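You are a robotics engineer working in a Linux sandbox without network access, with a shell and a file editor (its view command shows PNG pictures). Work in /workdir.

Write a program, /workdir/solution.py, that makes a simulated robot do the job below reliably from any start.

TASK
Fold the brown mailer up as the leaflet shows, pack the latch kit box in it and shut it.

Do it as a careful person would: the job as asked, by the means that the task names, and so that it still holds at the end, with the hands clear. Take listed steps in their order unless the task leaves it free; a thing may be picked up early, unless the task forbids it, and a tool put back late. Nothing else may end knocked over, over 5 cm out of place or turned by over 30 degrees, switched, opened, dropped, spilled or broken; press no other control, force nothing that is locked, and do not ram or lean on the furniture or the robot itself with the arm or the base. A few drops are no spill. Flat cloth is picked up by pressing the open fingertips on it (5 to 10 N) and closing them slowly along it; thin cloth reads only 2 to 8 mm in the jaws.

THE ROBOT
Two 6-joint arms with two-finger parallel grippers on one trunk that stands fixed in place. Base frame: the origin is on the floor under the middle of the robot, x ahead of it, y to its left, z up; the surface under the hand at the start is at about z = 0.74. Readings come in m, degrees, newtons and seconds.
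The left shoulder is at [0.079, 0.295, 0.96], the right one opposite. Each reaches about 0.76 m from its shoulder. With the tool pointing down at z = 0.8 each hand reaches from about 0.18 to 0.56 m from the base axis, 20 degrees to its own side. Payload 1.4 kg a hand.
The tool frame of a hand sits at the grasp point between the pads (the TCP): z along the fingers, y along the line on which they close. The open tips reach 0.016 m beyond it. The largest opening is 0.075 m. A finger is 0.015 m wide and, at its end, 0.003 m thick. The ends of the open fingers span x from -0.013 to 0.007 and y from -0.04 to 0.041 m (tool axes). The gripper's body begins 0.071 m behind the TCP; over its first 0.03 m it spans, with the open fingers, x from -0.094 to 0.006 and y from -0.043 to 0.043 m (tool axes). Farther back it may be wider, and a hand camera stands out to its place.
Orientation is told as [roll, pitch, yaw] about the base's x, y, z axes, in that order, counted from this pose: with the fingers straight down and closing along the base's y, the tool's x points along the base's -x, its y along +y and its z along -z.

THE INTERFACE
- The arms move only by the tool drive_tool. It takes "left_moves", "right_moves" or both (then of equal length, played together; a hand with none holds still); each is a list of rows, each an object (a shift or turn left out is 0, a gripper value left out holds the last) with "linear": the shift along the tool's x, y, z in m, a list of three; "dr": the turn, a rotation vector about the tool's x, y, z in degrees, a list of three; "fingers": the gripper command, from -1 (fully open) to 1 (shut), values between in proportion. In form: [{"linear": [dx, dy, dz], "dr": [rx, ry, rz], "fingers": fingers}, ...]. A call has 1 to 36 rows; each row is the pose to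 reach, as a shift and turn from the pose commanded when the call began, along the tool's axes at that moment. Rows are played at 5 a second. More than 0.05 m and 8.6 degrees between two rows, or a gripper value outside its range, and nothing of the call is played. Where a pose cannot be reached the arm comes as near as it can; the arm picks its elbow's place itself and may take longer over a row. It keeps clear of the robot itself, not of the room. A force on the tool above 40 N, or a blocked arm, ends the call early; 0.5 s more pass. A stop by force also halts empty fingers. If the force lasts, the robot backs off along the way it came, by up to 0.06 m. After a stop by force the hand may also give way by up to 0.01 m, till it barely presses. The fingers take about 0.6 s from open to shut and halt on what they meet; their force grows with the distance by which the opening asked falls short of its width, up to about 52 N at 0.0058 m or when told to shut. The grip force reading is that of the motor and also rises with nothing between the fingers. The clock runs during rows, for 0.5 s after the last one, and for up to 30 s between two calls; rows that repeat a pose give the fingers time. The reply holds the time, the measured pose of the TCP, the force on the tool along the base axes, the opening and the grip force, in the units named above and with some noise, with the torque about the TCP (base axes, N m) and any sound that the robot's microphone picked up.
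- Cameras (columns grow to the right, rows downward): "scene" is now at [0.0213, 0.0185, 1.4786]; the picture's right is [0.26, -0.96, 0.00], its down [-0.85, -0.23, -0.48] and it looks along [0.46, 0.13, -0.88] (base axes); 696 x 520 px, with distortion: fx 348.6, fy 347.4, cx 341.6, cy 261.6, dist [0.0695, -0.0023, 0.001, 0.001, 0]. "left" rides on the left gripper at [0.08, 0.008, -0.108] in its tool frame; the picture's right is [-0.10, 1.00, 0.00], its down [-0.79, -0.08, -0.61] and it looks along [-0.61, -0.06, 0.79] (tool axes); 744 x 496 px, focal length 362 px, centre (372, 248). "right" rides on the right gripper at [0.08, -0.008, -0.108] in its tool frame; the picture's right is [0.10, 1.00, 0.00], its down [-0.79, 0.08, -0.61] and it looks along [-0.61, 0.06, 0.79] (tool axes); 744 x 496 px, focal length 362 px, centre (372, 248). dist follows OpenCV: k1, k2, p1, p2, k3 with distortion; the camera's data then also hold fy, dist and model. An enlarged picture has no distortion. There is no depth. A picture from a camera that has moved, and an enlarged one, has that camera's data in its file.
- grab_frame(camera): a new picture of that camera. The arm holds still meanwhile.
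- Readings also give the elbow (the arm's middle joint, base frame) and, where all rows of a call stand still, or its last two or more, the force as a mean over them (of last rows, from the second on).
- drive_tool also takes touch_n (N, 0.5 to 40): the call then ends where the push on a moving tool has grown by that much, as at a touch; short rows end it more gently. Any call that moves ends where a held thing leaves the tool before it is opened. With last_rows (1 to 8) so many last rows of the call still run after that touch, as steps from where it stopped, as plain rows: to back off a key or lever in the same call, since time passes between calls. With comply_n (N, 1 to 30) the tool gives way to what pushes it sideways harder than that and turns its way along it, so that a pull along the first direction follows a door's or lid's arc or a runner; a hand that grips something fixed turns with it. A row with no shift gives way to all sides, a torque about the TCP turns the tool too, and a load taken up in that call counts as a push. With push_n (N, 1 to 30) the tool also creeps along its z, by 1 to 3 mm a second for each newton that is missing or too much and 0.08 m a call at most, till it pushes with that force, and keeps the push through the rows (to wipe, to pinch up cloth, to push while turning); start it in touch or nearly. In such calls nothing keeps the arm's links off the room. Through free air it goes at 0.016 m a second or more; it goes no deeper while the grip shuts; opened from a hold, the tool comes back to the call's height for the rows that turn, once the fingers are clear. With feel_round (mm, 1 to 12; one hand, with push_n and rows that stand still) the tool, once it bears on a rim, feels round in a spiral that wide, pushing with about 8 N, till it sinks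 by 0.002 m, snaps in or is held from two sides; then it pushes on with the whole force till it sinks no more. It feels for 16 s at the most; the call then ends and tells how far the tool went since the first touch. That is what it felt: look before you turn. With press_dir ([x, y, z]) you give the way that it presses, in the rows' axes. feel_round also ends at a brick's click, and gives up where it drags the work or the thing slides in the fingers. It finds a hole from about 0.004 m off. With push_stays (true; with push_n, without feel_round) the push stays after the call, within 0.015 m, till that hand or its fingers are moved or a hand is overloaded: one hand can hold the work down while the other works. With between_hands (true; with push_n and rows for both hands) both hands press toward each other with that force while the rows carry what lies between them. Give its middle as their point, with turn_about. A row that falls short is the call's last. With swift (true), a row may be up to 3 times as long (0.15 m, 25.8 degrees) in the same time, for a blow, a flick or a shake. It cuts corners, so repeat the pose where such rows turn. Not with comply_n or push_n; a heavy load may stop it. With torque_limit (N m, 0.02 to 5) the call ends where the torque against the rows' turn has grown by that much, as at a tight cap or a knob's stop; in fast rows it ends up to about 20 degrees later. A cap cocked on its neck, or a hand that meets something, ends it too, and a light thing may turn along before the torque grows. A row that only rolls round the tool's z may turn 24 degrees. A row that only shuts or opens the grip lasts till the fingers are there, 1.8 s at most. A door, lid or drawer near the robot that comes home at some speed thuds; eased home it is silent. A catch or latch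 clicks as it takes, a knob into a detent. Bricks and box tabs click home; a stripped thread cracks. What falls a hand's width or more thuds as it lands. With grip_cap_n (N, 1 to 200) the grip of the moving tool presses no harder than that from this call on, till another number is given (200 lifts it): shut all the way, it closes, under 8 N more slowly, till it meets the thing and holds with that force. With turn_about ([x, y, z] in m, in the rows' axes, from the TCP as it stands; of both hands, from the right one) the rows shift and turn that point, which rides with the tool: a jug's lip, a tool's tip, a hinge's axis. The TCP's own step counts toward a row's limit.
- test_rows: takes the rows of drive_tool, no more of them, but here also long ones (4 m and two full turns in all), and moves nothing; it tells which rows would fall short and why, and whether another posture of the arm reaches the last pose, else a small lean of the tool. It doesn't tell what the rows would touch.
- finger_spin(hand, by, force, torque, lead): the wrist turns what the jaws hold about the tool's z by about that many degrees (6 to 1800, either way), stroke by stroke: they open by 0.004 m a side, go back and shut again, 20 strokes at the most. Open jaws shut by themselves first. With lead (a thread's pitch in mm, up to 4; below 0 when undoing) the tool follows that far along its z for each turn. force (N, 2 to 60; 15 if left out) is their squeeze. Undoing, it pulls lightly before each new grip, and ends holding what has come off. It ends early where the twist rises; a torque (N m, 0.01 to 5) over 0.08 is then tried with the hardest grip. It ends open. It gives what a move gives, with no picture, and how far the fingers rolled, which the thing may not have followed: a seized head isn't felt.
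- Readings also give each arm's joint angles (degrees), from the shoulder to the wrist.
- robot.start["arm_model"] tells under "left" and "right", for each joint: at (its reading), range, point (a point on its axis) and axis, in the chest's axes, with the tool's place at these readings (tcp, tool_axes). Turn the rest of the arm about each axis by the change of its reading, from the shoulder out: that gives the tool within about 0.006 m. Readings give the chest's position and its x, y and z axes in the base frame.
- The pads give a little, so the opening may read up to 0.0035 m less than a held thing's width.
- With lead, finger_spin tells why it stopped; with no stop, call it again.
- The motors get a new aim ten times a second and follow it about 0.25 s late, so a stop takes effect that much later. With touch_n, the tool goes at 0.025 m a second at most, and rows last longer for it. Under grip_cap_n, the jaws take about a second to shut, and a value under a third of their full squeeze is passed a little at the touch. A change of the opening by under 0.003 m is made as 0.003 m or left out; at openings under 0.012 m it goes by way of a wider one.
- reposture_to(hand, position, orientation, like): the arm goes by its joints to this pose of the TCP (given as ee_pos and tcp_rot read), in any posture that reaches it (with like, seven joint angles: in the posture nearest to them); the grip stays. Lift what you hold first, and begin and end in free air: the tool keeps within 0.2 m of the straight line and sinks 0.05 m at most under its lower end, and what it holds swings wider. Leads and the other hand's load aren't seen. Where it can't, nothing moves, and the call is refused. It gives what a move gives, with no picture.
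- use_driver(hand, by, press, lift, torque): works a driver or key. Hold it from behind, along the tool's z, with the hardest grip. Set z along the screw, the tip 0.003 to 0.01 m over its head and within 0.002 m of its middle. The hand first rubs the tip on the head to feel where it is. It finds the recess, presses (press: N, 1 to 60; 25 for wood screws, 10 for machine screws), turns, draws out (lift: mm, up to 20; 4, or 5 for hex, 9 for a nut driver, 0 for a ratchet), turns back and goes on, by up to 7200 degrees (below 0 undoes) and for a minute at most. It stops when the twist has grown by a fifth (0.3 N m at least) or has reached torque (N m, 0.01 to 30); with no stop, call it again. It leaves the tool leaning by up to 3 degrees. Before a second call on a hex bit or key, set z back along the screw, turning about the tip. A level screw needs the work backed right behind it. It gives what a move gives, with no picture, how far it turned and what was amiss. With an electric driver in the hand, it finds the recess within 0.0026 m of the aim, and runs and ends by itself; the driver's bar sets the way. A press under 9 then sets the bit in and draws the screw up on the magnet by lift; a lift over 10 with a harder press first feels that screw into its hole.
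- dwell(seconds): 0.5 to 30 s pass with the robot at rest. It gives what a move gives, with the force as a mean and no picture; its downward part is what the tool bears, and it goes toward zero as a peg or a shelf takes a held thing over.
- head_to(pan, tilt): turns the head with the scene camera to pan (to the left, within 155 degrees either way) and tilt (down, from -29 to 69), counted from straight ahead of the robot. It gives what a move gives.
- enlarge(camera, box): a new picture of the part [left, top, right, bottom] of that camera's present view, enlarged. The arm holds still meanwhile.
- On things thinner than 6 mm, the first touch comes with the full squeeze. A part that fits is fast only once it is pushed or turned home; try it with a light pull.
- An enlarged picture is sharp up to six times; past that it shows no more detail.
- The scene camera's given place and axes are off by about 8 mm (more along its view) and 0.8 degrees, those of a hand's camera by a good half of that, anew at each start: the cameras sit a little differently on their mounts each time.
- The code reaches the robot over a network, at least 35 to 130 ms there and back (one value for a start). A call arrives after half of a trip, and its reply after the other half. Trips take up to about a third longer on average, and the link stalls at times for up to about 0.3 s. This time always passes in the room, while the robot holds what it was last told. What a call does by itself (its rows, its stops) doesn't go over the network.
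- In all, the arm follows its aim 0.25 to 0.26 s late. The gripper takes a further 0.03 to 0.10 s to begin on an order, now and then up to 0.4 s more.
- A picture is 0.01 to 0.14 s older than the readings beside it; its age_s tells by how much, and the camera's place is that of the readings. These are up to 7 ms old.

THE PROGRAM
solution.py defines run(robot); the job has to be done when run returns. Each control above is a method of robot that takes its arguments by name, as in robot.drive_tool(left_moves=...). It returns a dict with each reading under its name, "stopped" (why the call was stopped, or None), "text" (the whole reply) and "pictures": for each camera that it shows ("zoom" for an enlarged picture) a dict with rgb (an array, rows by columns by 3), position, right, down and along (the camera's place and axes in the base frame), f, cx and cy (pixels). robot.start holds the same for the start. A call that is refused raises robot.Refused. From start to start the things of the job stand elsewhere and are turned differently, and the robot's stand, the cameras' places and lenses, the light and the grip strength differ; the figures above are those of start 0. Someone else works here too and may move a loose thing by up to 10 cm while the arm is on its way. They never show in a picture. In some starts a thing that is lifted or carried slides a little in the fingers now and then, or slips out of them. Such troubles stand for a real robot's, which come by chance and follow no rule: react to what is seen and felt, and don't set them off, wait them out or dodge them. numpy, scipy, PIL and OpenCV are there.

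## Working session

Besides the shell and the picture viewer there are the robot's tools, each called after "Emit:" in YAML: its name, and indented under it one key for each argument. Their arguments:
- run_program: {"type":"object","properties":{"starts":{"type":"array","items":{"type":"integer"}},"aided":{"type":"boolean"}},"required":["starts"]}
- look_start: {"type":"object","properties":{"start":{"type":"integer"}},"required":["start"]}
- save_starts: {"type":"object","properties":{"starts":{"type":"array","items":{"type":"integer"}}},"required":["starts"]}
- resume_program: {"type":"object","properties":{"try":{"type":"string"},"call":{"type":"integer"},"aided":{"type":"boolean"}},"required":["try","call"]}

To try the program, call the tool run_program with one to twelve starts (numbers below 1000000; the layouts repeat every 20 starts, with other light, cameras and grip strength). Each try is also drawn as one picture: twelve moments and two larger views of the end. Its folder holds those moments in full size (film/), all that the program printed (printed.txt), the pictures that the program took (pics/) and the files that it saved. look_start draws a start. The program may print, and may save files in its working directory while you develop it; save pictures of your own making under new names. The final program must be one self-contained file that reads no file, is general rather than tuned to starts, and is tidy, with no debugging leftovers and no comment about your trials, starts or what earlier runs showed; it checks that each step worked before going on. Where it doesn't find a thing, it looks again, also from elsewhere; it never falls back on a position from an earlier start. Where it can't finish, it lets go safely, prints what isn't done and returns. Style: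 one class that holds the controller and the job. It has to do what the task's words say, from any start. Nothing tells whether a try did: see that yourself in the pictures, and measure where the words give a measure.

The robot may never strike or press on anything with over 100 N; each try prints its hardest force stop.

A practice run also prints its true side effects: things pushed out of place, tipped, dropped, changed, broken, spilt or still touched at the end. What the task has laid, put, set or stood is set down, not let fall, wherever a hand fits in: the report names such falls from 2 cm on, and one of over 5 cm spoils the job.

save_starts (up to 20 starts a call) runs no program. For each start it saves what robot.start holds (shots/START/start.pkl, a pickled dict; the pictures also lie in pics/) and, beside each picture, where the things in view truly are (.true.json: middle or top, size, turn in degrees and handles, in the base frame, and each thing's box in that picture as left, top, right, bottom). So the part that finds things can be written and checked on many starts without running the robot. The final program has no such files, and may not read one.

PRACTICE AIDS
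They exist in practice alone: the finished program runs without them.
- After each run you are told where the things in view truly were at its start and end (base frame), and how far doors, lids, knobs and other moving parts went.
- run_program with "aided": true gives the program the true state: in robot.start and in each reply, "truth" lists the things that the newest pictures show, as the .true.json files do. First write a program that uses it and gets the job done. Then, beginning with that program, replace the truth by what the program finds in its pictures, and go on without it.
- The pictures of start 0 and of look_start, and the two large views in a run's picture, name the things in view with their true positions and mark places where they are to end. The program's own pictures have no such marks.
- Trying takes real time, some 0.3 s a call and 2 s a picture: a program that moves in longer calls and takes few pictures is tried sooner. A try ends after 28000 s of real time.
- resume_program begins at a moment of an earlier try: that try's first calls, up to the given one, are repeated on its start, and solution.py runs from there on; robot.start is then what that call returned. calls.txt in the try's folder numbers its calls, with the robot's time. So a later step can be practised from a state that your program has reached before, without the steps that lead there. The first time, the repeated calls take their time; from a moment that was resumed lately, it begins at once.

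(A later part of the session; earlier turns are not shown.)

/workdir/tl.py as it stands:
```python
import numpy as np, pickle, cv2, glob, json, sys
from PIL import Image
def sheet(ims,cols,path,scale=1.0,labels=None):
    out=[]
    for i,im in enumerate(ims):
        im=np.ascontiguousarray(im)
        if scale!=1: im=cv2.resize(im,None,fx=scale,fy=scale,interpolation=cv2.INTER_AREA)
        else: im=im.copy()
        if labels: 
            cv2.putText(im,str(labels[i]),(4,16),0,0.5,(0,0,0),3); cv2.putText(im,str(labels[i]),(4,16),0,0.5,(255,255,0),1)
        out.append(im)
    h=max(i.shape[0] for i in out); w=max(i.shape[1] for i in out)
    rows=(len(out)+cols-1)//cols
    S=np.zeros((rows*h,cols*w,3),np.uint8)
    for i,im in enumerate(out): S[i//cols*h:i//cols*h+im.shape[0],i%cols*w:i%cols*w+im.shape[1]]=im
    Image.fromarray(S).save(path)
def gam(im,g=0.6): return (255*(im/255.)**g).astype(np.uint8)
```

```bash
cd /workdir && ls && cat mk.sh && ls src exp runs && cat src/00_base.py
```

```text
exp
geo.py
mk.sh
o.py
old
ov.py
pics
runs
shots
show.py
solution.py
src
start0
tl.py
v
#!/bin/bash
# build a development solution.py: mk.sh exp/<file>.py
cd /workdir; cat src/[0-8]*.py src/90_dev.py $1 > solution.py; python3 -c "import ast;ast.parse(open('solution.py').read())"
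exp:
cal.py
p1.py
p2.py
s1.py
s2.py
s3.py
s4.py
s5.py
s6.py
s7.py

runs:
002_start9
003_start9
004_start11
004_start12
005_start12
006_start1
006_start13
006_start16
006_start3
007_start12
008_start12
009_start12
010_start12
011_start12
012_start12
013_start12
014_start12
015_start12
016_start12
017_start12
018_start12
019_start12

src:
00_base.py
20_control.py
90_dev.py
"""Fold a roll-end mailer, pack the latch kit box in it and shut it.

Lengths in the mailer's frame are in mm: u runs to the right along the hinge of the lid, v from
the front wall to the back wall, w up from the table. The base frame is in metres. A hand's pose
is that of the point between its fingertips.
"""
from types import SimpleNamespace

import cv2
import numpy as np
from scipy.optimize import least_squares
from scipy.spatial.transform import Rotation

HANDS = ("left", "right")
SIDE = {"left": -1, "right": 1}
TABLE = 0.74
CARD = 2.8
ROW_TIME = 0.2

# The arm: its six joints among the seven readings, the fingertips in the tool frame, and how far
# friction keeps each joint behind its command.
JOINTS = [0, 1, 3, 4, 5, 6]
TOOL_DOWN = np.diag([-1.0, 1.0, -1.0])
TIP = np.array([0.007, 0.0, 0.014])
LAG = np.radians([0.25, 0.75, 0.65, 0.5, 0.45, 0.4])
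STIFFNESS = np.array([80.0, 80.0, 80.0, 10.0, 10.0, 10.0])
# What lies between the motors and the links: give under weight (rad per N m) and play (rad).
GIVE = np.array([0.0, 0.76, 0.47, 5.3, 5.8, 0.0]) * 1e-3
PLAY_BY_MOTION = np.array([3.3, 1.1, 0.5, 0.5, 1.15, 1.1]) * 1e-3
PLAY_BY_WEIGHT = np.array([0.0, 0.0, 0.0, 2.0, 2.0, 0.0]) * 1e-3
# An arm's own errors, as mean and spread: six joint zeros, the shift and the tilt of its foot,
# the fingers' place across the tool, and the turn of the hand camera.
ERROR_MEAN = np.array([0, 5, 2.5, 0, 0, 0, 0, 0, -0.7, 0, 0, -1.1, 0, 0, 0]) * 1e-3
ERROR_SPREAD = np.array([20, 6, 7, 25, 25, 40, 15, 15, 1.5, 3, 20, 0.8, 6, 6, 6]) * 1e-3

# The right half of the flat blank's outline.
HALF_BLANK = np.array([
    (0, -110.5), (5.5, -112.2), (9.5, -116.3), (11, -121.8), (90, -121.8), (90, -120.3),
    (119, -118.3), (144, -104.5), (144, -66), (140, -62), (156.3, -60.6), (156.3, -56.5),
    (223.5, -53.5), (223.5, 53.5), (156.3, 56.5), (156.3, 60.6), (140, 62), (144, 66),
    (144, 104.5), (119, 118.3), (90, 120.3), (82, 124), (91, 125.5), (100, 131), (109, 139),
    (118, 149), (127, 160), (135.5, 173), (135.5, 212), (82.2, 230.5), (82.2, 236.5),
    (77.3, 236.5), (77.3, 270), (75.5, 279), (70.5, 286.7), (63, 291.7), (54, 293.5), (0, 293.5)])
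BLANK = np.vstack([HALF_BLANK, (HALF_BLANK * [-1, 1])[-2:0:-1]])
SLOTS = [np.array([(84.3, 18.6), (84.3, 43.2), (88.7, 43.2), (88.7, 18.6)])[::a * b] * [a, b]
         for a in (1, -1) for b in (1, -1)]

# The panels of the right half: the panel each hangs on, and its crease's place and direction.
HINGES = {
    "front": (None, (0, -59), (-1, 0)), "back": (None, (0, 59), (1, 0)),
    "lid": ("back", (0, 121.9), (1, 0)), "tuck": ("lid", (0, 236.5), (1, 0)),
    "front_ear": ("front", (90, 0), (0, -1)), "back_ear": ("back", (90, 0), (0, -1)),
    "outer": (None, (93.2, 0), (0, -1)), "top": ("outer", (156.3, 0), (0, -1)),
    "inner": ("top", (163.1, 0), (0, -1)), "wing": ("lid", (82.2, 0), (0, -1))}


class Unfinished(Exception):
    """A step of the job could not be done."""


def unit(v):
    v = np.asarray(v, float)
    return v / np.linalg.norm(v)


def cross(a, b):
    return np.stack([a[..., 1] * b[..., 2] - a[..., 2] * b[..., 1],
                     a[..., 2] * b[..., 0] - a[..., 0] * b[..., 2],
                     a[..., 0] * b[..., 1] - a[..., 1] * b[..., 0]], -1)


def turn(vector):
    return cv2.Rodrigues(np.asarray(vector, float))[0]


def turn_vector(rotation):
    return Rotation.from_matrix(rotation).as_rotvec()


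def read_pose(reply, hand):
    rotation = Rotation.from_euler("xyz", reply[hand + "_tcp_rot"], degrees=True).as_matrix()
    return np.array(reply[hand + "_ee_pos"]), rotation @ TOOL_DOWN


def read_arm(start, hand):
    model, chest = start["arm_model"][hand], np.array(start["chest position"])
    axes = np.array(model["axis"])[JOINTS]
    at = np.radians(model["at"])[JOINTS]
    return SimpleNamespace(
        at=at, limits=np.radians(model["range"])[JOINTS],
        points=np.array(model["point"])[JOINTS] + chest,
        axes=axes / np.linalg.norm(axes, axis=1)[:, None], tcp=np.array(model["tcp"]) + chest,
        tool=Rotation.from_matrix(np.array(model["tool_axes"]).T).as_matrix(),
        error=ERROR_MEAN.copy(), aim=at.copy(), way=np.zeros(6), trim=np.zeros(6),
        command=read_pose(start, hand), opening=0.075, force=np.zeros(3))


def chain(arm, q):
    """The TCP, the tool's axes, and each joint's point and axis, as the motors read them."""
    rotation, shift = np.eye(3), np.zeros(3)
    points, axes = np.empty((6, 3)), np.empty((6, 3))
    for i in range(6):
        points[i], axes[i] = rotation @ arm.points[i] + shift, rotation @ arm.axes[i]
        rotation = rotation @ turn(arm.axes[i] * (q[i] - arm.at[i]))
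        shift = points[i] - rotation @ arm.points[i]
    return rotation @ arm.tcp + shift, rotation @ arm.tool, points, axes


def error_terms(arm, q, way):
    """The fingertips' pose as read, its Jacobian, and its error: a known part, and one column
    for each of the arm's own errors."""
    tcp, tool, points, axes = chain(arm, q)
    tip = tcp + tool @ TIP
    jacobian = np.vstack([cross(axes, tip - points).T, axes.T])
    masses = np.array([0.0, 1.47, 0.98, 0.47, 0.4, 0.7])[:, None]
    centres = np.array([points[0], (points[1] + points[2]) / 2, (points[2] + points[3]) / 2,
                        (points[3] + points[5]) / 2, points[5], tcp + tool @ [-0.04, 0, -0.09]])
    levers = (np.cumsum((masses * centres)[::-1], 0)[::-1]
              - np.cumsum(masses[::-1], 0)[::-1] * points)
    weight = 9.81 * (axes[:, 1] * levers[:, 0] - axes[:, 0] * levers[:, 1])
    known = jacobian @ (GIVE * weight + PLAY_BY_WEIGHT * np.tanh(weight / 0.1)
                        - PLAY_BY_MOTION * way)
    known[:3] += (0.0004 * tool[:, 2] - 0.0011 * np.array([axes[1, 1], -axes[1, 0], 0.0])
                  - 0.002 * (points[3] - points[1]))
    columns = np.zeros((6, 12))
    columns[:, :6] = jacobian
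    columns[:3, 6:9] = np.eye(3)
    columns[:3, 9:11] = cross(np.eye(3)[:2], tip - points[0]).T
    columns[3:5, 9:11] = np.eye(2)
    columns[:3, 11] = tool[:, 0]
    return tip, tool, jacobian, known, columns


def true_pose(arm, q, way):
    tip, tool, jacobian, known, columns = error_terms(arm, q, way)
    error = known + columns @ arm.error[:12]
    return tip + error[:3], turn(error[3:]) @ tool, jacobian


def solve_joints(arm, tip, tool, q, way=0.0, as_read=False):
    """Joint readings near q for a pose, and by how much (m) they miss it. The tool's turn
    yields before its place."""
    q = q.copy()
    scale = np.array([1, 1, 1, 0.05, 0.05, 0.05])
    for _ in range(40):
        if as_read:
            at, axes, points, joint_axes = chain(arm, q)
            jacobian = np.vstack([cross(joint_axes, at - points).T, joint_axes.T])
        else:
            at, axes, jacobian = true_pose(arm, q, way)
        miss = np.r_[tip - at, turn_vector(tool @ axes.T)] * scale
        jacobian = jacobian * scale[:, None]
        pull = jacobian.T @ miss
        margin = 0.0 if as_read else 0.03
        low, high = arm.limits[:, 0] + margin, arm.limits[:, 1] - margin
        jacobian[:, ((q <= low) & (pull < 0)) | ((q >= high) & (pull > 0))] = 0
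        step = np.linalg.solve(jacobian.T @ jacobian + 1e-6 * np.eye(6), jacobian.T @ miss)
        largest = np.abs(step).max()
        q = np.clip(q + step * min(1.0, 0.4 / max(largest, 1e-9)), low, high)
        if largest < 2e-4:
            break
    return q, float(np.linalg.norm(miss))


def goal(place, axes, opening=0.0, force=(0, 0, 0)):
    """Where a hand is to be, how far open (mm), and how it is to push there (N)."""
    return np.array(place, float), axes, opening, np.array(force, float)


def tool_axes(along, camera):
    """The tool frame with its fingers pointing `along` and its camera on the side `camera`."""
    z = unit(along)
    x = unit(camera - (camera @ z) * z)
    return np.column_stack([x, cross(z, x), z])


def leaning(toward, tilt, camera):
    """The tool frame whose fingers lean by `tilt` toward one bearing, with the camera at another
    (degrees from the u axis)."""
    toward, tilt, camera = np.radians([toward, tilt, camera])
    return (turn(tilt * np.array([np.sin(toward), -np.cos(toward), 0]))
            @ tool_axes([0, 0, -1], np.array([np.cos(camera), np.sin(camera), 0])))


def pad(place, axes, opening, force=(0, 0, 0)):
    """The goal that puts the tip of the outer finger's pad at `place`."""
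    return goal(place + axes[:, 1] * opening / 2, axes, opening, force)


def folded(panel, angles):
    """The turn and the shift that take a panel from the flat blank to where it is folded."""
    if panel is None:
        return np.eye(3), np.zeros(3)
    parent, place, direction = HINGES[panel]
    rotation, shift = folded(parent, angles)
    own = turn(np.radians(angles.get(panel, 0.0)) * np.array([*direction, 0.0]))
    pivot = np.array([*place, CARD / 2])
    return rotation @ own, shift + rotation @ (pivot - own @ pivot)


def on_panel(panel, place, **angles):
    rotation, shift = folded(panel, angles)
    return rotation @ place + shift


def to_base(frame, points):
    """Points of a frame (x, y, yaw) on the table, given in mm, in the base frame."""
    return np.asarray(points, float) @ turn([0, 0, frame[2]]).T / 1000 + [*frame[:2], TABLE]


def to_frame(frame, points):
    return (np.asarray(points, float) - [*frame[:2], TABLE]) @ turn([0, 0, frame[2]]) * 1000


def lifted(outline, w):
    outline = np.asarray(outline, float)
    return np.concatenate([outline, np.full(outline.shape[:-1] + (1,), float(w))], -1)


def moved(picture, correction):
    """The picture with its camera shifted and turned by `correction`."""
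    rotation = turn(correction[3:6])
    return {**picture, "position": picture["position"] + correction[:3],
            **{key: rotation @ picture[key] for key in ("right", "down", "along")}}


def project(picture, points):
    offset = points - picture["position"]
    depth = np.maximum(offset @ picture["along"], 1e-3)
    x, y = offset @ picture["right"] / depth, offset @ picture["down"] / depth
    if "dist" in picture:
        k1, k2, p1, p2, k3 = picture["dist"]
        r = np.minimum(x * x + y * y, 4.0)
        gain = 1 + r * (k1 + r * (k2 + r * k3))
        x, y = (x * gain + 2 * p1 * x * y + p2 * (r + 2 * x * x),
                y * gain + p1 * (r + 2 * y * y) + 2 * p2 * x * y)
    return np.stack([picture["cx"] + picture["f"] * x,
                     picture["cy"] + picture.get("fy", picture["f"]) * y], -1)


def sample(image, pixels):
    pixels = pixels.astype(np.float32)
    return cv2.remap(image, pixels[..., 0], pixels[..., 1], cv2.INTER_LINEAR,
                     borderMode=cv2.BORDER_REPLICATE)


def warmth(rgb):
    """High on brown card, low on the bench and on the robot."""
    smooth = cv2.GaussianBlur(rgb.astype(np.float32), (0, 0), 0.7)
    return smooth[..., 0] - 0.5 * (smooth[..., 1] + smooth[..., 2])


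def blank_edges():
    """Points along the blank's plain edges, with their outward normals."""
    points, normals = [], []
    for outline in [BLANK] + SLOTS:
        for a, b in zip(outline, np.roll(outline, -1, 0)):
            count = int(np.linalg.norm(b - a) / 4)
            for k in range(count if count > 1 else 0):
                u, v = a + (b - a) * (k + 0.5) / count
                at_tab = abs(u) > 222 and 17 < abs(v) < 45
                at_cut = (135 < abs(u) < 150 and 58 < abs(v) < 64
                          or 80 < abs(u) < 100 and 118 < v < 132)
                if not (at_tab or at_cut):
                    points.append((u, v, CARD))
                    normals.append(unit([b[1] - a[1], a[0] - b[0], 0]))
    return np.array(points), np.array(normals)


def match_edges(picture, image, points, normals, reach, hidden=None):
    """Where, within `reach` pixels of each edge point, the image falls off most steeply outward.
    Gives the points that found an edge, with the edge's pixel and normal."""
    at = project(picture, points)
    along = project(picture, points + 0.001 * cross(normals, np.array([0.0, 0, 1]))) - at
    out = along[:, ::-1] * [1, -1] / np.maximum(np.linalg.norm(along, axis=1), 1e-9)[:, None]
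    out *= np.sign(np.sum(out * (project(picture, points + 0.001 * normals) - at), 1))[:, None]
    seen = np.all((at > 4) & (at < np.array(image.shape[::-1]) - 5), 1)
    if hidden is not None:
        seen[seen] = ~hidden[at[seen, 1].astype(int), at[seen, 0].astype(int)]
    index = np.flatnonzero(seen)
    if len(index) < 20:
        return index[:0], at[:0], out[:0]
    at, out = at[index], out[index]
    steps = np.arange(-reach - 3, reach + 3.01, 0.5)
    profile = sample(image, at[:, None] + out[:, None] * steps[:, None])
    fall, steps = profile[:, :-4] - profile[:, 4:], steps[2:-2]
    best = (fall * (1 - 0.4 * (steps / (reach + 3)) ** 2))[:, 1:-1].argmax(1) + 1
    before, peak, after = (fall[np.arange(len(at)), best + k] for k in (-1, 0, 1))
    fine = np.clip(0.5 * (before - after) / np.minimum(before - 2 * peak + after, -1e-6), -1, 1)
    good = peak > max(3.0, 0.3 * np.percentile(peak, 75))
    return index[good], (at + out * (steps[best] + 0.5 * fine)[:, None])[good], out[good]


def fit_blank(picture, frame, spread, reaches, hidden=None):
    """Fit the flat blank's outline to a picture by correcting the camera (6 values) and the
    blank's frame (3 values), each by about its `spread`."""
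    image, x, spread = warmth(picture["rgb"]), np.zeros(9), np.array(spread)
    points, normals = blank_edges()
    for reach in reaches:
        now = frame + x[6:]
        index, pixels, out = match_edges(moved(picture, x), image, to_base(now, points),
                                         normals @ turn([0, 0, now[2]]).T, reach, hidden)
        if len(index) < 50:
            return None

        def misses(y):
            at = project(moved(picture, y * spread), to_base(frame + (y * spread)[6:], points[index]))
            return np.r_[np.sum((at - pixels) * out, 1), 0.5 * y]

        fit = least_squares(misses, x / spread, loss="cauchy", f_scale=max(0.5, reach / 5),
                            x_scale="jac", max_nfev=15)
        x = fit.x * spread
    close = np.abs(fit.fun[:-9]) < 1.2
    slope = fit.jac[:-9, :6] / spread[:6]
    return SimpleNamespace(camera=x[:6], frame=frame + x[6:], share=close.mean(),
                           count=int(close.sum()), information=slope.T @ slope)


def search_blank(picture):
    """The frame of the flat blank anywhere on the table, roughly, and how well it matches."""
    cell, half = 0.005, 64
    x, y = np.meshgrid(np.arange(-0.2, 1.05, cell), np.arange(-0.7, 0.9, cell))
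    rgb = cv2.GaussianBlur(picture["rgb"].astype(np.float32), (0, 0), 1.0)
    tint = np.clip((rgb[..., 0] - rgb[..., 2]) / (rgb.sum(2) + 60), -0.05, 0.2)
    plan = sample(tint, project(picture, np.stack([x, y, np.full_like(x, TABLE)], -1)))
    best = (-1.0, None)
    for yaw in np.radians(np.arange(-180, 180, 4)):
        shape = np.zeros((2 * half + 1, 2 * half + 1), np.uint8)
        corners = to_base((0, 0, yaw), lifted(BLANK, 0))[:, :2] / cell + half
        cv2.fillPoly(shape, [np.round(corners * 16).astype(np.int32)], 1, shift=4)
        ring = cv2.dilate(shape, np.ones((7, 7), np.uint8)) - shape
        rim = shape - cv2.erode(shape, np.ones((7, 7), np.uint8))
        kernel = (0.5 * rim / rim.sum() + 0.5 * shape / shape.sum() - ring / ring.sum())
        score = cv2.matchTemplate(plan, kernel.astype(np.float32), cv2.TM_CCORR)
        row, column = np.unravel_index(score.argmax(), score.shape)
        if score[row, column] > best[0]:
            at = (row + half, column + half)
            best = (float(score[row, column]), np.array([x[at], y[at], yaw]))
    return best[1], best[0]


def gripper_mask(hand):
    """Where a hand's own open gripper may stand in its camera's picture."""
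    outline = np.array([(270, 180), (310, 190), (310, 380), (440, 380), (440, 330), (450, 170),
                        (505, 170), (565, 260), (744, 370), (744, 496), (75, 496), (80, 385),
                        (210, 255)])
    if hand == "right":
        outline = outline * [-1, 1] + [744, 0]
    return cv2.fillPoly(np.zeros((496, 744), np.uint8), [outline.astype(np.int32)], 1) > 0


def find_fingertips(pictures, tool):
    """The middle of the open fingertips, as the first picture's camera is said to see it."""
    left, top, zoom = 200, 150, 4
    grey = np.percentile([p["rgb"][top:top + 120, left:left + 350].mean(2) for p in pictures], 75, 0)
    grey = cv2.resize(grey.astype(np.float32), None, fx=zoom, fy=zoom, interpolation=cv2.INTER_CUBIC)
    picture, rays = pictures[0], []
    for start in (0, 175 * zoom):
        part = grey[:, start:start + 175 * zoom]
        level = (np.percentile(part[-60:], 12) + np.median(part[:100])) / 2
        labels = cv2.connectedComponents((part < level).astype(np.uint8))[1]
        if not labels[-1].any():
            return None
        rows, columns = np.nonzero(labels == np.bincount(labels[-1][labels[-1] > 0]).argmax())
        end = (rows > rows.min() + 3) & (rows <= rows.min() + 8)
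        x = left + (start + columns[end].mean() + 0.5) / zoom - 0.5
        y = top + (rows.min() + 0.5) / zoom - 0.5
        rays.append(picture["along"] + (picture["right"] * (x - picture["cx"])
                                        + picture["down"] * (y - picture["cy"])) / picture["f"])
    span = np.column_stack([-rays[0], rays[1]])
    depths = np.linalg.lstsq(span, 0.078 * tool[:, 1], rcond=None)[0]
    if np.linalg.norm(span @ depths - 0.078 * tool[:, 1]) > 0.002:
        return None
    return picture["position"] + (depths[0] * rays[0] + depths[1] * rays[1]) / 2
```

```bash
cd /workdir && cat src/20_control.py && cat src/90_dev.py && cat geo.py && cat show.py
```

```text
class MailerJob:
    """The controller of the two arms, and the job."""

    def __init__(self, robot):
        self.robot = robot
        self.reply = robot.start
        self.arms = {hand: read_arm(robot.start, hand) for hand in HANDS}
        self.scene = robot.start["pictures"]["scene"]
        self.scene_error = np.zeros(6)
        self.frame = None

    # ---- Moving ----

    def joints(self, hand):
        rough = np.radians(self.reply[hand + "_joint angles"])[JOINTS]
        return solve_joints(self.arms[hand], *read_pose(self.reply, hand), rough, as_read=True)[0]

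    def where(self, hand):
        """Where the fingertips are, in the mailer's frame as that hand counts it."""
        arm = self.arms[hand]
        tip = true_pose(arm, self.joints(hand), arm.way)[0]
        return to_frame(self.frame, tip) * [SIDE[hand], 1, 1]

    def in_base(self, hand, target):
        """A goal in the base frame. For the left hand, goals are mirrored: u runs to the left."""
        place, axes, opening, force = target
        mirror = np.array([SIDE[hand], 1, 1])
        basis = turn([0, 0, self.frame[2]]) * mirror
        return (to_base(self.frame, place * mirror), basis @ axes * [1, SIDE[hand], 1],
                opening / 1000, basis @ force)

    def play(self, plans, **options):
        """Play rows of (joint aims, opening, force). Each joint is led by its lag and by what
        the force bends it. Tells whether all rows were played."""
        count = max(len(plan) for plan in plans.values())
        size = int(np.ceil(count / np.ceil(count / 36)))
        for first in range(0, count, size):
            moves = {}
            for hand, plan in plans.items():
                arm, rows = self.arms[hand], []
                origin, axes = arm.command
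                for k in range(first, min(first + size, count)):
                    q, arm.opening, arm.force = plan[min(k, len(plan) - 1)]
                    arm.way = np.clip(arm.way + (q - arm.aim) / 0.002, -1, 1)
                    arm.aim = q
                    lead = LAG * arm.way + arm.trim
                    if arm.force.any():
                        lead = lead + arm.force @ error_terms(arm, q, 0.0)[2][:3] / STIFFNESS
                    arm.command = chain(arm, q + lead)[:2]
                    rows.append({"linear": (axes.T @ (arm.command[0] - origin)).tolist(),
                                 "dr": np.degrees(turn_vector(axes.T @ arm.command[1])).tolist(),
                                 "fingers": float(np.clip(1 - arm.opening / 0.0375, -1, 1))})
                moves[hand + "_moves"] = rows
            self.reply = self.robot.drive_tool(**moves, **options)
            if self.reply["stopped"]:
                for hand in plans:
                    arm = self.arms[hand]
                    arm.aim, arm.command = self.joints(hand), read_pose(self.reply, hand)
                    arm.way, arm.trim, arm.force = np.zeros(6), np.zeros(6), np.zeros(3)
                return False
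        return True

    def move(self, speed=80.0, **goals):
        """Move hands in straight lines through goals (place, axes, opening) of the mailer's
        frame, at `speed` mm a second. Two hands reach their goals in step."""
        options = {key: goals.pop(key) for key in list(goals) if key not in HANDS}
        plans = {hand: [] for hand in goals}
        state = {hand: (*true_pose(self.arms[hand], self.arms[hand].aim, 0.0)[:2],
                        self.arms[hand].opening, self.arms[hand].force) for hand in goals}
        for k in range(max(len(way) for way in goals.values())):
            ends, count = {}, 1
            for hand, way in goals.items():
                ends[hand] = self.in_base(hand, way[min(k, len(way) - 1)])
                gap = np.linalg.norm(ends[hand][0] - state[hand][0]) * 1000
                angle = np.linalg.norm(turn_vector(ends[hand][1] @ state[hand][1].T))
                count = max(count, gap / (speed * ROW_TIME), np.degrees(angle) / 6,
                            abs(ends[hand][2] - state[hand][2]) / 0.02,
                            np.linalg.norm(ends[hand][3] - state[hand][3]) / 2)
            count = int(np.ceil(count - 0.01))
            for hand, plan in plans.items():
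                arm, (p0, r0, o0, f0), (p1, r1, o1, f1) = self.arms[hand], state[hand], ends[hand]
                spin = turn_vector(r1 @ r0.T)
                for share in np.arange(1, count + 1) / count:
                    q, miss = solve_joints(arm, p0 + share * (p1 - p0), turn(share * spin) @ r0,
                                           plan[-1][0] if plan else arm.aim, arm.way * 0)
                    if miss > 0.02:
                        raise Unfinished(f"the {hand} arm does not reach its place")
                    plan.append((q, o0 + share * (o1 - o0), f0 + share * (f1 - f0)))
            state = ends
        return self.play(plans, **options)

    def swing(self, **goals):
        """Move arms by their joints to (joint aims, opening in mm)."""
        count = 1
        for hand, (q, _) in goals.items():
            arm = self.arms[hand]
            poses = [chain(arm, arm.aim + (q - arm.aim) * k / 10)[:2] for k in range(11)]
            for (p0, r0), (p1, r1) in zip(poses, poses[1:]):
                count = max(count, 10 * np.linalg.norm(p1 - p0) / 0.036,
                            10 * np.degrees(np.linalg.norm(turn_vector(r1 @ r0.T))) / 6.5)
        count = int(np.ceil(count))
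        return self.play({hand: [(self.arms[hand].aim + (q - self.arms[hand].aim) * k / count,
                                  opening / 1000, np.zeros(3)) for k in range(1, count + 1)]
                          for hand, (q, opening) in goals.items()})

    def reach(self, **goals):
        """Swing hands through free air to one goal each."""
        postures = {}
        for hand, target in goals.items():
            arm = self.arms[hand]
            q, miss = solve_joints(arm, *self.in_base(hand, target)[:2], arm.at)
            if miss > 0.02:
                raise Unfinished(f"the {hand} arm does not reach its place")
            postures[hand] = (q, target[2])
        return self.swing(**postures)

    def park(self, *hands, opening=0.0):
        """Take hands to their own sides, out of the scene camera's view of the work."""
        goals = {}
        for hand in hands:
            arm = self.arms[hand]
            tip = np.array([0.24, -0.44 * SIDE[hand], 0.95])
            goals[hand] = (solve_joints(arm, tip, TOOL_DOWN, arm.at)[0], opening)
        self.swing(**goals)

    # ---- Looking ----

    def look(self, points, margin=12):
        """An enlarged, corrected picture of the scene round some points of the base frame."""
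        pixels = project(moved(self.scene, self.scene_error), points)
        low, high = pixels.min(0) - margin, pixels.max(0) + margin
        size = np.array([4, 3]) * max(29, *((high - low) / [4, 3]))
        size = np.minimum(size, [692, 519])
        corner = np.clip((low + high - size) / 2, 0, [696, 520] - size)
        box = [int(v) for v in (*corner, *(corner + size))]
        picture = self.robot.enlarge(camera="scene", box=box)["pictures"]["zoom"]
        return moved(picture, self.scene_error)

    def find_blank(self):
        """Find the flat blank, and correct the scene camera by its known shape."""
        for pan, tilt in (None, None), (10, 60), (35, 55), (-20, 55):
            if pan is not None:
                self.reply = self.robot.head_to(pan=pan, tilt=tilt)
            self.scene = self.robot.grab_frame(camera="scene")["pictures"]["scene"]
            self.scene_error = np.zeros(6)
            frame, _ = search_blank(self.scene)
            picture = self.look(to_base(frame, lifted(BLANK, 0)))
            fit = fit_blank(picture, frame, [0.008] * 3 + [0.012] * 3 + [0.05, 0.05, 0.2],
                            (24, 16, 8, 4, 3))
            if fit and fit.share > 0.7 and fit.count > 200:
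                self.frame, self.scene_error = fit.frame, fit.camera
                return
        raise Unfinished("the flat mailer was not found")

    def view_postures(self, hand):
        """Varied postures in which a hand's camera sees the blank."""
        arm, postures = self.arms[hand], []
        centre = to_base(self.frame, (25 * SIDE[hand], 35, 0))
        outward = unit((centre - arm.points[0]) * [1, 1, 0])
        for roll, lean, side in ((-75, 20, 0), (-40, 35, -25), (0, 10, 0), (0, 40, 0),
                                 (40, 30, 25), (75, 20, 0), (100, 35, -15)):
            for extra in range(0, 45, 5):
                along = (turn(outward * np.radians(side * SIDE[hand]))
                         @ (outward * np.tan(np.radians(lean + extra)) - [0, 0, 1]))
                tool = tool_axes(along, -outward) @ turn([0, 0, np.radians(roll * SIDE[hand])])
                sight = tool @ unit([-0.38, 0, 0.92])
                tip = centre - 0.31 * sight - tool @ ([0.08, 0, -0.108] - TIP)
                q, miss = solve_joints(arm, tip, tool, arm.at)
                if miss < 0.001 and tip[2] > TABLE + 0.07 and tip[0] > 0.2:
                    postures.append(q)
                    break
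        return postures

    def calibrate(self, hand):
        """Learn an arm's errors from its camera's views of the flat blank."""
        arm, views = self.arms[hand], []
        for q in self.view_postures(hand):
            self.swing(**{hand: (q, 75.0)})
            self.reply = self.robot.dwell(seconds=0.5)
            picture = self.robot.grab_frame(camera=hand)["pictures"][hand]
            fit = fit_blank(picture, self.frame, [0.03] * 3 + [0.1] * 3 + [1e-6] * 3,
                            (40, 30, 20, 12, 6, 3, 3), gripper_mask(hand))
            views.append((picture, fit, self.joints(hand), arm.way.copy()))
        tcp, tool = chain(arm, views[0][2])[:2]
        seen = find_fingertips([view[0] for view in views], tool)
        views = [view for view in views if view[1] and view[1].share > 0.75]
        if seen is None or len(views) < 4:
            return False
        seen, equations = tool.T @ (seen - tcp), []
        for picture, fit, q, way in views:
            tip, tool, _, known, columns = error_terms(arm, q, way)
            lever = tip + tool @ (seen - TIP) - picture["position"]
            found = picture["position"] + fit.camera[:3] + turn(fit.camera[3:]) @ lever
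            carry = np.eye(6)
            carry[:3, 3:] = -cross(np.eye(3), lever)
            doubt = (0.25 * carry @ np.linalg.inv(fit.information) @ carry.T
                     + np.diag([0.0004] * 3 + [0.0015] * 3) ** 2)
            equations.append((np.hstack([columns, np.vstack([np.zeros((3, 3)), tool])]),
                              np.r_[found - tip, fit.camera[3:]] - known, np.linalg.inv(doubt)))
        trust = np.ones(len(equations))
        for _ in range(5):
            normal, right = np.diag(ERROR_SPREAD ** -2.0), ERROR_MEAN / ERROR_SPREAD ** 2
            for share, (a, b, weight) in zip(trust, equations):
                normal, right = normal + share * a.T @ weight @ a, right + share * a.T @ weight @ b
            error = np.linalg.solve(normal, right)
            trust = [1 / (1 + (a @ error - b) @ weight @ (a @ error - b) / 20)
                     for a, b, weight in equations]
        misses = [np.linalg.norm((a @ error - b)[:3]) for a, b, _ in equations]
        self.note("calibration", hand, np.round(np.array(misses) * 1000, 1), np.round(seen * 1000, 1))
        arm.error = error
        return np.median(misses) < 0.002

    def note(self, *a):
        print(*a)

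import pickle, os, time, glob
from PIL import Image
np.set_printoptions(precision=1, suppress=True, linewidth=200)
SHORT={'front wall':'F','back wall':'B','lid':'lid','tuck flap':'tuck','left front ear':'eLF','right front ear':'eRF','left back ear':'eLB','right back ear':'eRB','left outer wall':'oL','right outer wall':'oR','left wall top':'tL','right wall top':'tR','left inner wall':'iL','right inner wall':'iR','left lid wing':'wL','right lid wing':'wR'}
class Counting:
    def __init__(s, robot, n=0): s.r, s.n, s.start, s.Refused, s.truth = robot, n, robot.start, robot.Refused, {}
    def __getattr__(s, k):
        f = getattr(s.r, k)
        def g(**kw):
            s.n += 1
            r = f(**kw)
            for t in r.get('truth', []) or []: s.truth[t['name']] = t
            if r.get('stopped'): print('   STOPPED call', s.n, r['stopped'][:150])
            for key in r:
                if any(w in key for w in ('sound', 'short', 'heard', 'micro', 'clear', 'reach')): print('   call', s.n, key, ':', str(r[key])[:200])
            return r
        return g
class Dev(MailerJob):
    def save(self, name):
        pickle.dump((self.robot.n, {k: v for k, v in self.__dict__.items() if k not in ('robot','shots')}), open(f'cp_{name}.pkl', 'wb'))
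        print('CHECKPOINT', name, 'call', self.robot.n, 't', self.reply['clock'])
    def load(self, path):
        self.robot.n, d = pickle.load(open('/workdir/runs/' + path, 'rb')); self.__dict__.update(d)
        for a in self.arms.values(): a.__dict__.setdefault('force', np.zeros(3))
    def angles(self):
        return {SHORT.get(n[13:], n[13:]): t['now'] for n, t in self.robot.truth.items() if 'now' in t}
    def snap(self, tag, box=None, cam=None):
        self.robot.truth = {}
        if cam: pic = self.robot.grab_frame(camera=cam)['pictures'][cam]
        else:
            box = box or ((-230, 230), (-125, 200), (0, 120))
            pic = self.look(to_base(self.frame, [(u, v, w) for u in box[0] for v in box[1] for w in box[2]]), 0)
        self.__dict__.setdefault('shots', []).append((tag, pic, self.frame.copy(), dict(self.robot.truth), {h: (self.joints(h), self.arms[h].opening) for h in HANDS}))
        pickle.dump(self.shots, open('shots.pkl', 'wb'))
        self.ang(tag)
        return pic
    def ang(self, tag):
        m = self.robot.truth.get('brown mailer'); a = self.angles()
        print(f'[{tag}]', ' '.join(f'{k}={a[k]:.{int(abs(a[k])<10)}f}' for k in sorted(a) if abs(a[k]) > .4), '|', m and '%.0f %.0f %.0f y%.0f t%.0f' % (*to_frame(self.frame, m['centre']), m['yaw'] - np.degrees(self.frame[2]), m['tilt']),
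              '|', *['%s:%.0f %.0f %.0f F(%.0f %.0f %.0f)' % (h[0], *self.where(h), *(np.array(self.reply[h + "_ft_force"]) @ turn([0,0,self.frame[2]])*[SIDE[h],1,1])) for h in HANDS if self.where(h)[2] < 190])
def run(robot):
    if 'scene' in robot.start.get('pictures', {}) and 'arm_model' in robot.start: job = Dev(Counting(robot))
    else: job = Dev.__new__(Dev); job.robot = Counting(robot)
    experiment(job)
G=goal; O=leaning
"""offline geometry helpers: rough hand shapes, mailer panels, clearance"""
from tl import *
import glob
for f in sorted(glob.glob('src/[0-8]*.py')): exec(open(f).read())
np.set_printoptions(precision=1, suppress=True, linewidth=200)
START=pickle.load(open('shots/12/start.pkl','rb'))
def links(arm,q):
    R,s=np.eye(3),np.zeros(3); out=[]
    for i in range(6):
        p=R@arm.points[i]+s; R=R@turn(arm.axes[i]*(q[i]-arm.at[i])); s=p-R@arm.points[i]; out.append((R,s))
    return out
from scipy.spatial import ConvexHull
def box(x,y,z): return np.array([(a,b,c) for a in x for b in y for c in z],float)
def cyl(a,b,r,n=10):
    a,b=np.array(a,float),np.array(b,float); d=unit(b-a); e=unit(np.cross(d,[.3,.5,.8])); f=np.cross(d,e)
    return np.array([p+r*(e*np.cos(t)+f*np.sin(t)) for p in (a,b) for t in np.arange(n)*2*np.pi/n])
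def shapes(hand,op):
    """(name, link index, convex vertices in tool mm at j5=90,j6=0)"""
    S=[]
    for s in (1,-1):
        h=op/2
        S.append(('tip',5,np.vstack([box((-4,7),(s*h,s*(h+3)),(15,)),box((-15,7),(s*h,s*(h+7)),(-10,))])))
        S.append(('finger',5,np.vstack([box((-15,7),(s*h,s*(h+7)),(-10,)),box((-80,7),(s*h,s*(h+28)),(-62,-71))])))
    cy=8 if hand=='left' else -8
    S+=[('body',5,box((-94,6),(-43,43),(-71,-101))),('motor',5,cyl((-44,0,-101),(-44,0,-140),31)),
        ('stalk',5,cyl((-14,0,-115),(80,cy,-115),7,6)),('camera',5,box((68,98),(cy-13,cy+13),(-102,-130))),
        ('l5',4,box((-80,-12),(-30,30),(-135,-195))),('l4',3,box((-140,-80),(-31,31),(-135,-200))),('l4b',3,np.vstack([box((-110,-80),(-31,31),(-190,)),cyl((-44,-35,-240),(-44,35,-240),35)])),
        ('fore',2,np.vstack([cyl((-44,-38,-240),(-44,38,-240),35),cyl((0,-32,-296),(0,32,-296),30),cyl((202,-45,-296),(202,45,-296),40)]))]
    return S
ARMS={h:read_arm(START,h) for h in HANDS}
for h,a in ARMS.items():
    a.q0=solve_joints(a,np.array([.4,-.3*SIDE[h],.9]),TOOL_DOWN,a.at,as_read=True)[0]; a.L0=links(a,a.q0); a.tcp0,a.T0=chain(a,a.q0)[:2]
def placed(hand,q,op):
    a=ARMS[hand]; L=links(a,q); out=[]
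    for n,i,V in shapes(hand,op):
        W=a.tcp0+V@a.T0.T/1000; (R0,s0),(R,s)=a.L0[i],L[i]
        out.append((n,(W-s0)@R0@R.T+s))
    return out
def draw(im,pic,parts,col):
    for n,W in parts:
        px=project(pic,W); cv2.polylines(im,[cv2.convexHull(np.clip(px,-5e3,5e3).astype(np.int32))],True,col,1,cv2.LINE_AA)
import mujoco
PANELS={'front':[(-90,-59),(-90,-121.8),(90,-121.8),(90,-59)],'back':[(-90,59),(-90,121.9),(90,121.9),(90,59)],
 'lid':[(-82.2,121.9),(-82.2,236.5),(82.2,236.5),(82.2,121.9)],'tuck':[(-77.3,236.5),(-77.3,275),(-60,293.5),(60,293.5),(77.3,275),(77.3,236.5)],
 'front_ear':[(90,-62),(90,-120.3),(119,-118.3),(144,-104.5),(144,-66),(140,-62)],'back_ear':[(90,62),(90,120.3),(119,118.3),(144,104.5),(144,66),(140,62)],
 'outer':[(93.2,-60.6),(156.3,-60.6),(156.3,60.6),(93.2,60.6)],'top':[(156.3,-56.5),(163.1,-56.5),(163.1,56.5),(156.3,56.5)],'inner':[(163.1,-56.5),(223.5,-53.5),(223.5,53.5),(163.1,56.5)],
 'wing':[(82,124),(91,125.5),(100,131),(109,139),(118,149),(127,160),(135.5,173),(135.5,212),(82.2,230.5)]}
def gjk(A,B):
    """distance of two convex vertex sets (Frank-Wolfe on the difference), 0 if touching"""
    from scipy.optimize import nnls
    S=[A[0]-B[0]]; v=S[0]
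    for _ in range(25):
        w=A[(A@v).argmin()]-B[(B@v).argmax()]
        if v@v-v@w<1e-7*1+1e-3*(v@v): break
        S.append(w); M=np.array(S).T
        l=nnls(np.vstack([M,np.ones(len(S))*10]),np.array([0,0,0,10.]))[0]; l/=l.sum(); v=M@l; S=[s for s,x in zip(S,l) if x>1e-9]
        if v@v<1e-8: return 0.
    return float(np.sqrt(v@v))
def nearest(P,Q,cap=.06):
    best=(cap,'-')
    for n,A in P:
        lo,hi=A.min(0),A.max(0)
        for m,B in Q:
            if np.linalg.norm(np.maximum(0,np.maximum(lo-B.max(0),B.min(0)-hi)))<best[0]:
                d=gjk(A,B)
                if d<best[0]: best=(d,n+'/'+m)
    return best
def mailer(frame,left,right):
    out=[]
    for s,ang in ((-1,left),(1,right)):
        for n,o in PANELS.items():
            if s<0 and n in('front','back','lid','tuck'): continue
            R,t=folded(n,ang); V=np.vstack([lifted(o,0),lifted(o,CARD)])@R.T+t
            out.append(('LR'[s>0]+n,to_base(frame,V*[s,1,1])))
    return out
ROBOT=[('plate',box((-.2,.15),(-.4,.4),(.87,.89)))]+[('foot',cyl((.06,y,.89),(.06,y,1.0),.05)) for y in(.3,-.3)]
def check(x=.37,y=.03,angles={},left_angles=None,skip=('tip',),**goals):
    j=MailerJob.__new__(MailerJob); j.frame=np.array([x,y,-np.pi/2]); P={}; txt=''
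    M=mailer(j.frame,{**angles,**(left_angles or {})},angles)
    for h,g in goals.items():
        a=ARMS[h]; q,miss=solve_joints(a,*j.in_base(h,g)[:2],a.at); P[h]=placed(h,q,g[2])
        z=min((W[:,2].min()-TABLE,n) for n,W in P[h] if n not in('tip','finger')); r=nearest(P[h],ROBOT); m=nearest([p for p in P[h] if p[0] not in skip],[p for p in M if p[1][:,2].max()>TABLE+.004])
        txt+=f"{h[0]} {np.degrees(q).round(0).astype(int)}"+(f" MISS{miss*1000:.0f}" if miss>.001 else '')+f" z {z[0]*1000:.0f}:{z[1]} rob {r[0]*1000:.0f}:{r[1]} card {m[0]*1000:.0f}:{m[1]} | "
    if len(P)==2: d=nearest(P['left'],P['right'],.15); txt+=f"hands {d[0]*1000:.0f}:{d[1]}"
    return txt
G=goal;O=leaning
from tl import *
import os
if os.path.exists('v/a.png'): os.remove('v/a.png')
run=sorted(glob.glob('runs/*'))[-1] if len(sys.argv)<2 or sys.argv[1]=='-' else 'runs/'+sys.argv[1]
S=pickle.load(open(run+'/shots.pkl','rb'))
if len(sys.argv)>2: S=eval('[S[i] for i in np.r_[%s]]'%sys.argv[2])
n=len(S); cols=2 if n<=4 else 3 if n<=9 else 4
sheet([gam(s[1]['rgb'],.75) for s in S],cols,'v/a.png',{2:.9,3:.7,4:.55}[cols],[s[0] for s in S]); print(run,n)
```

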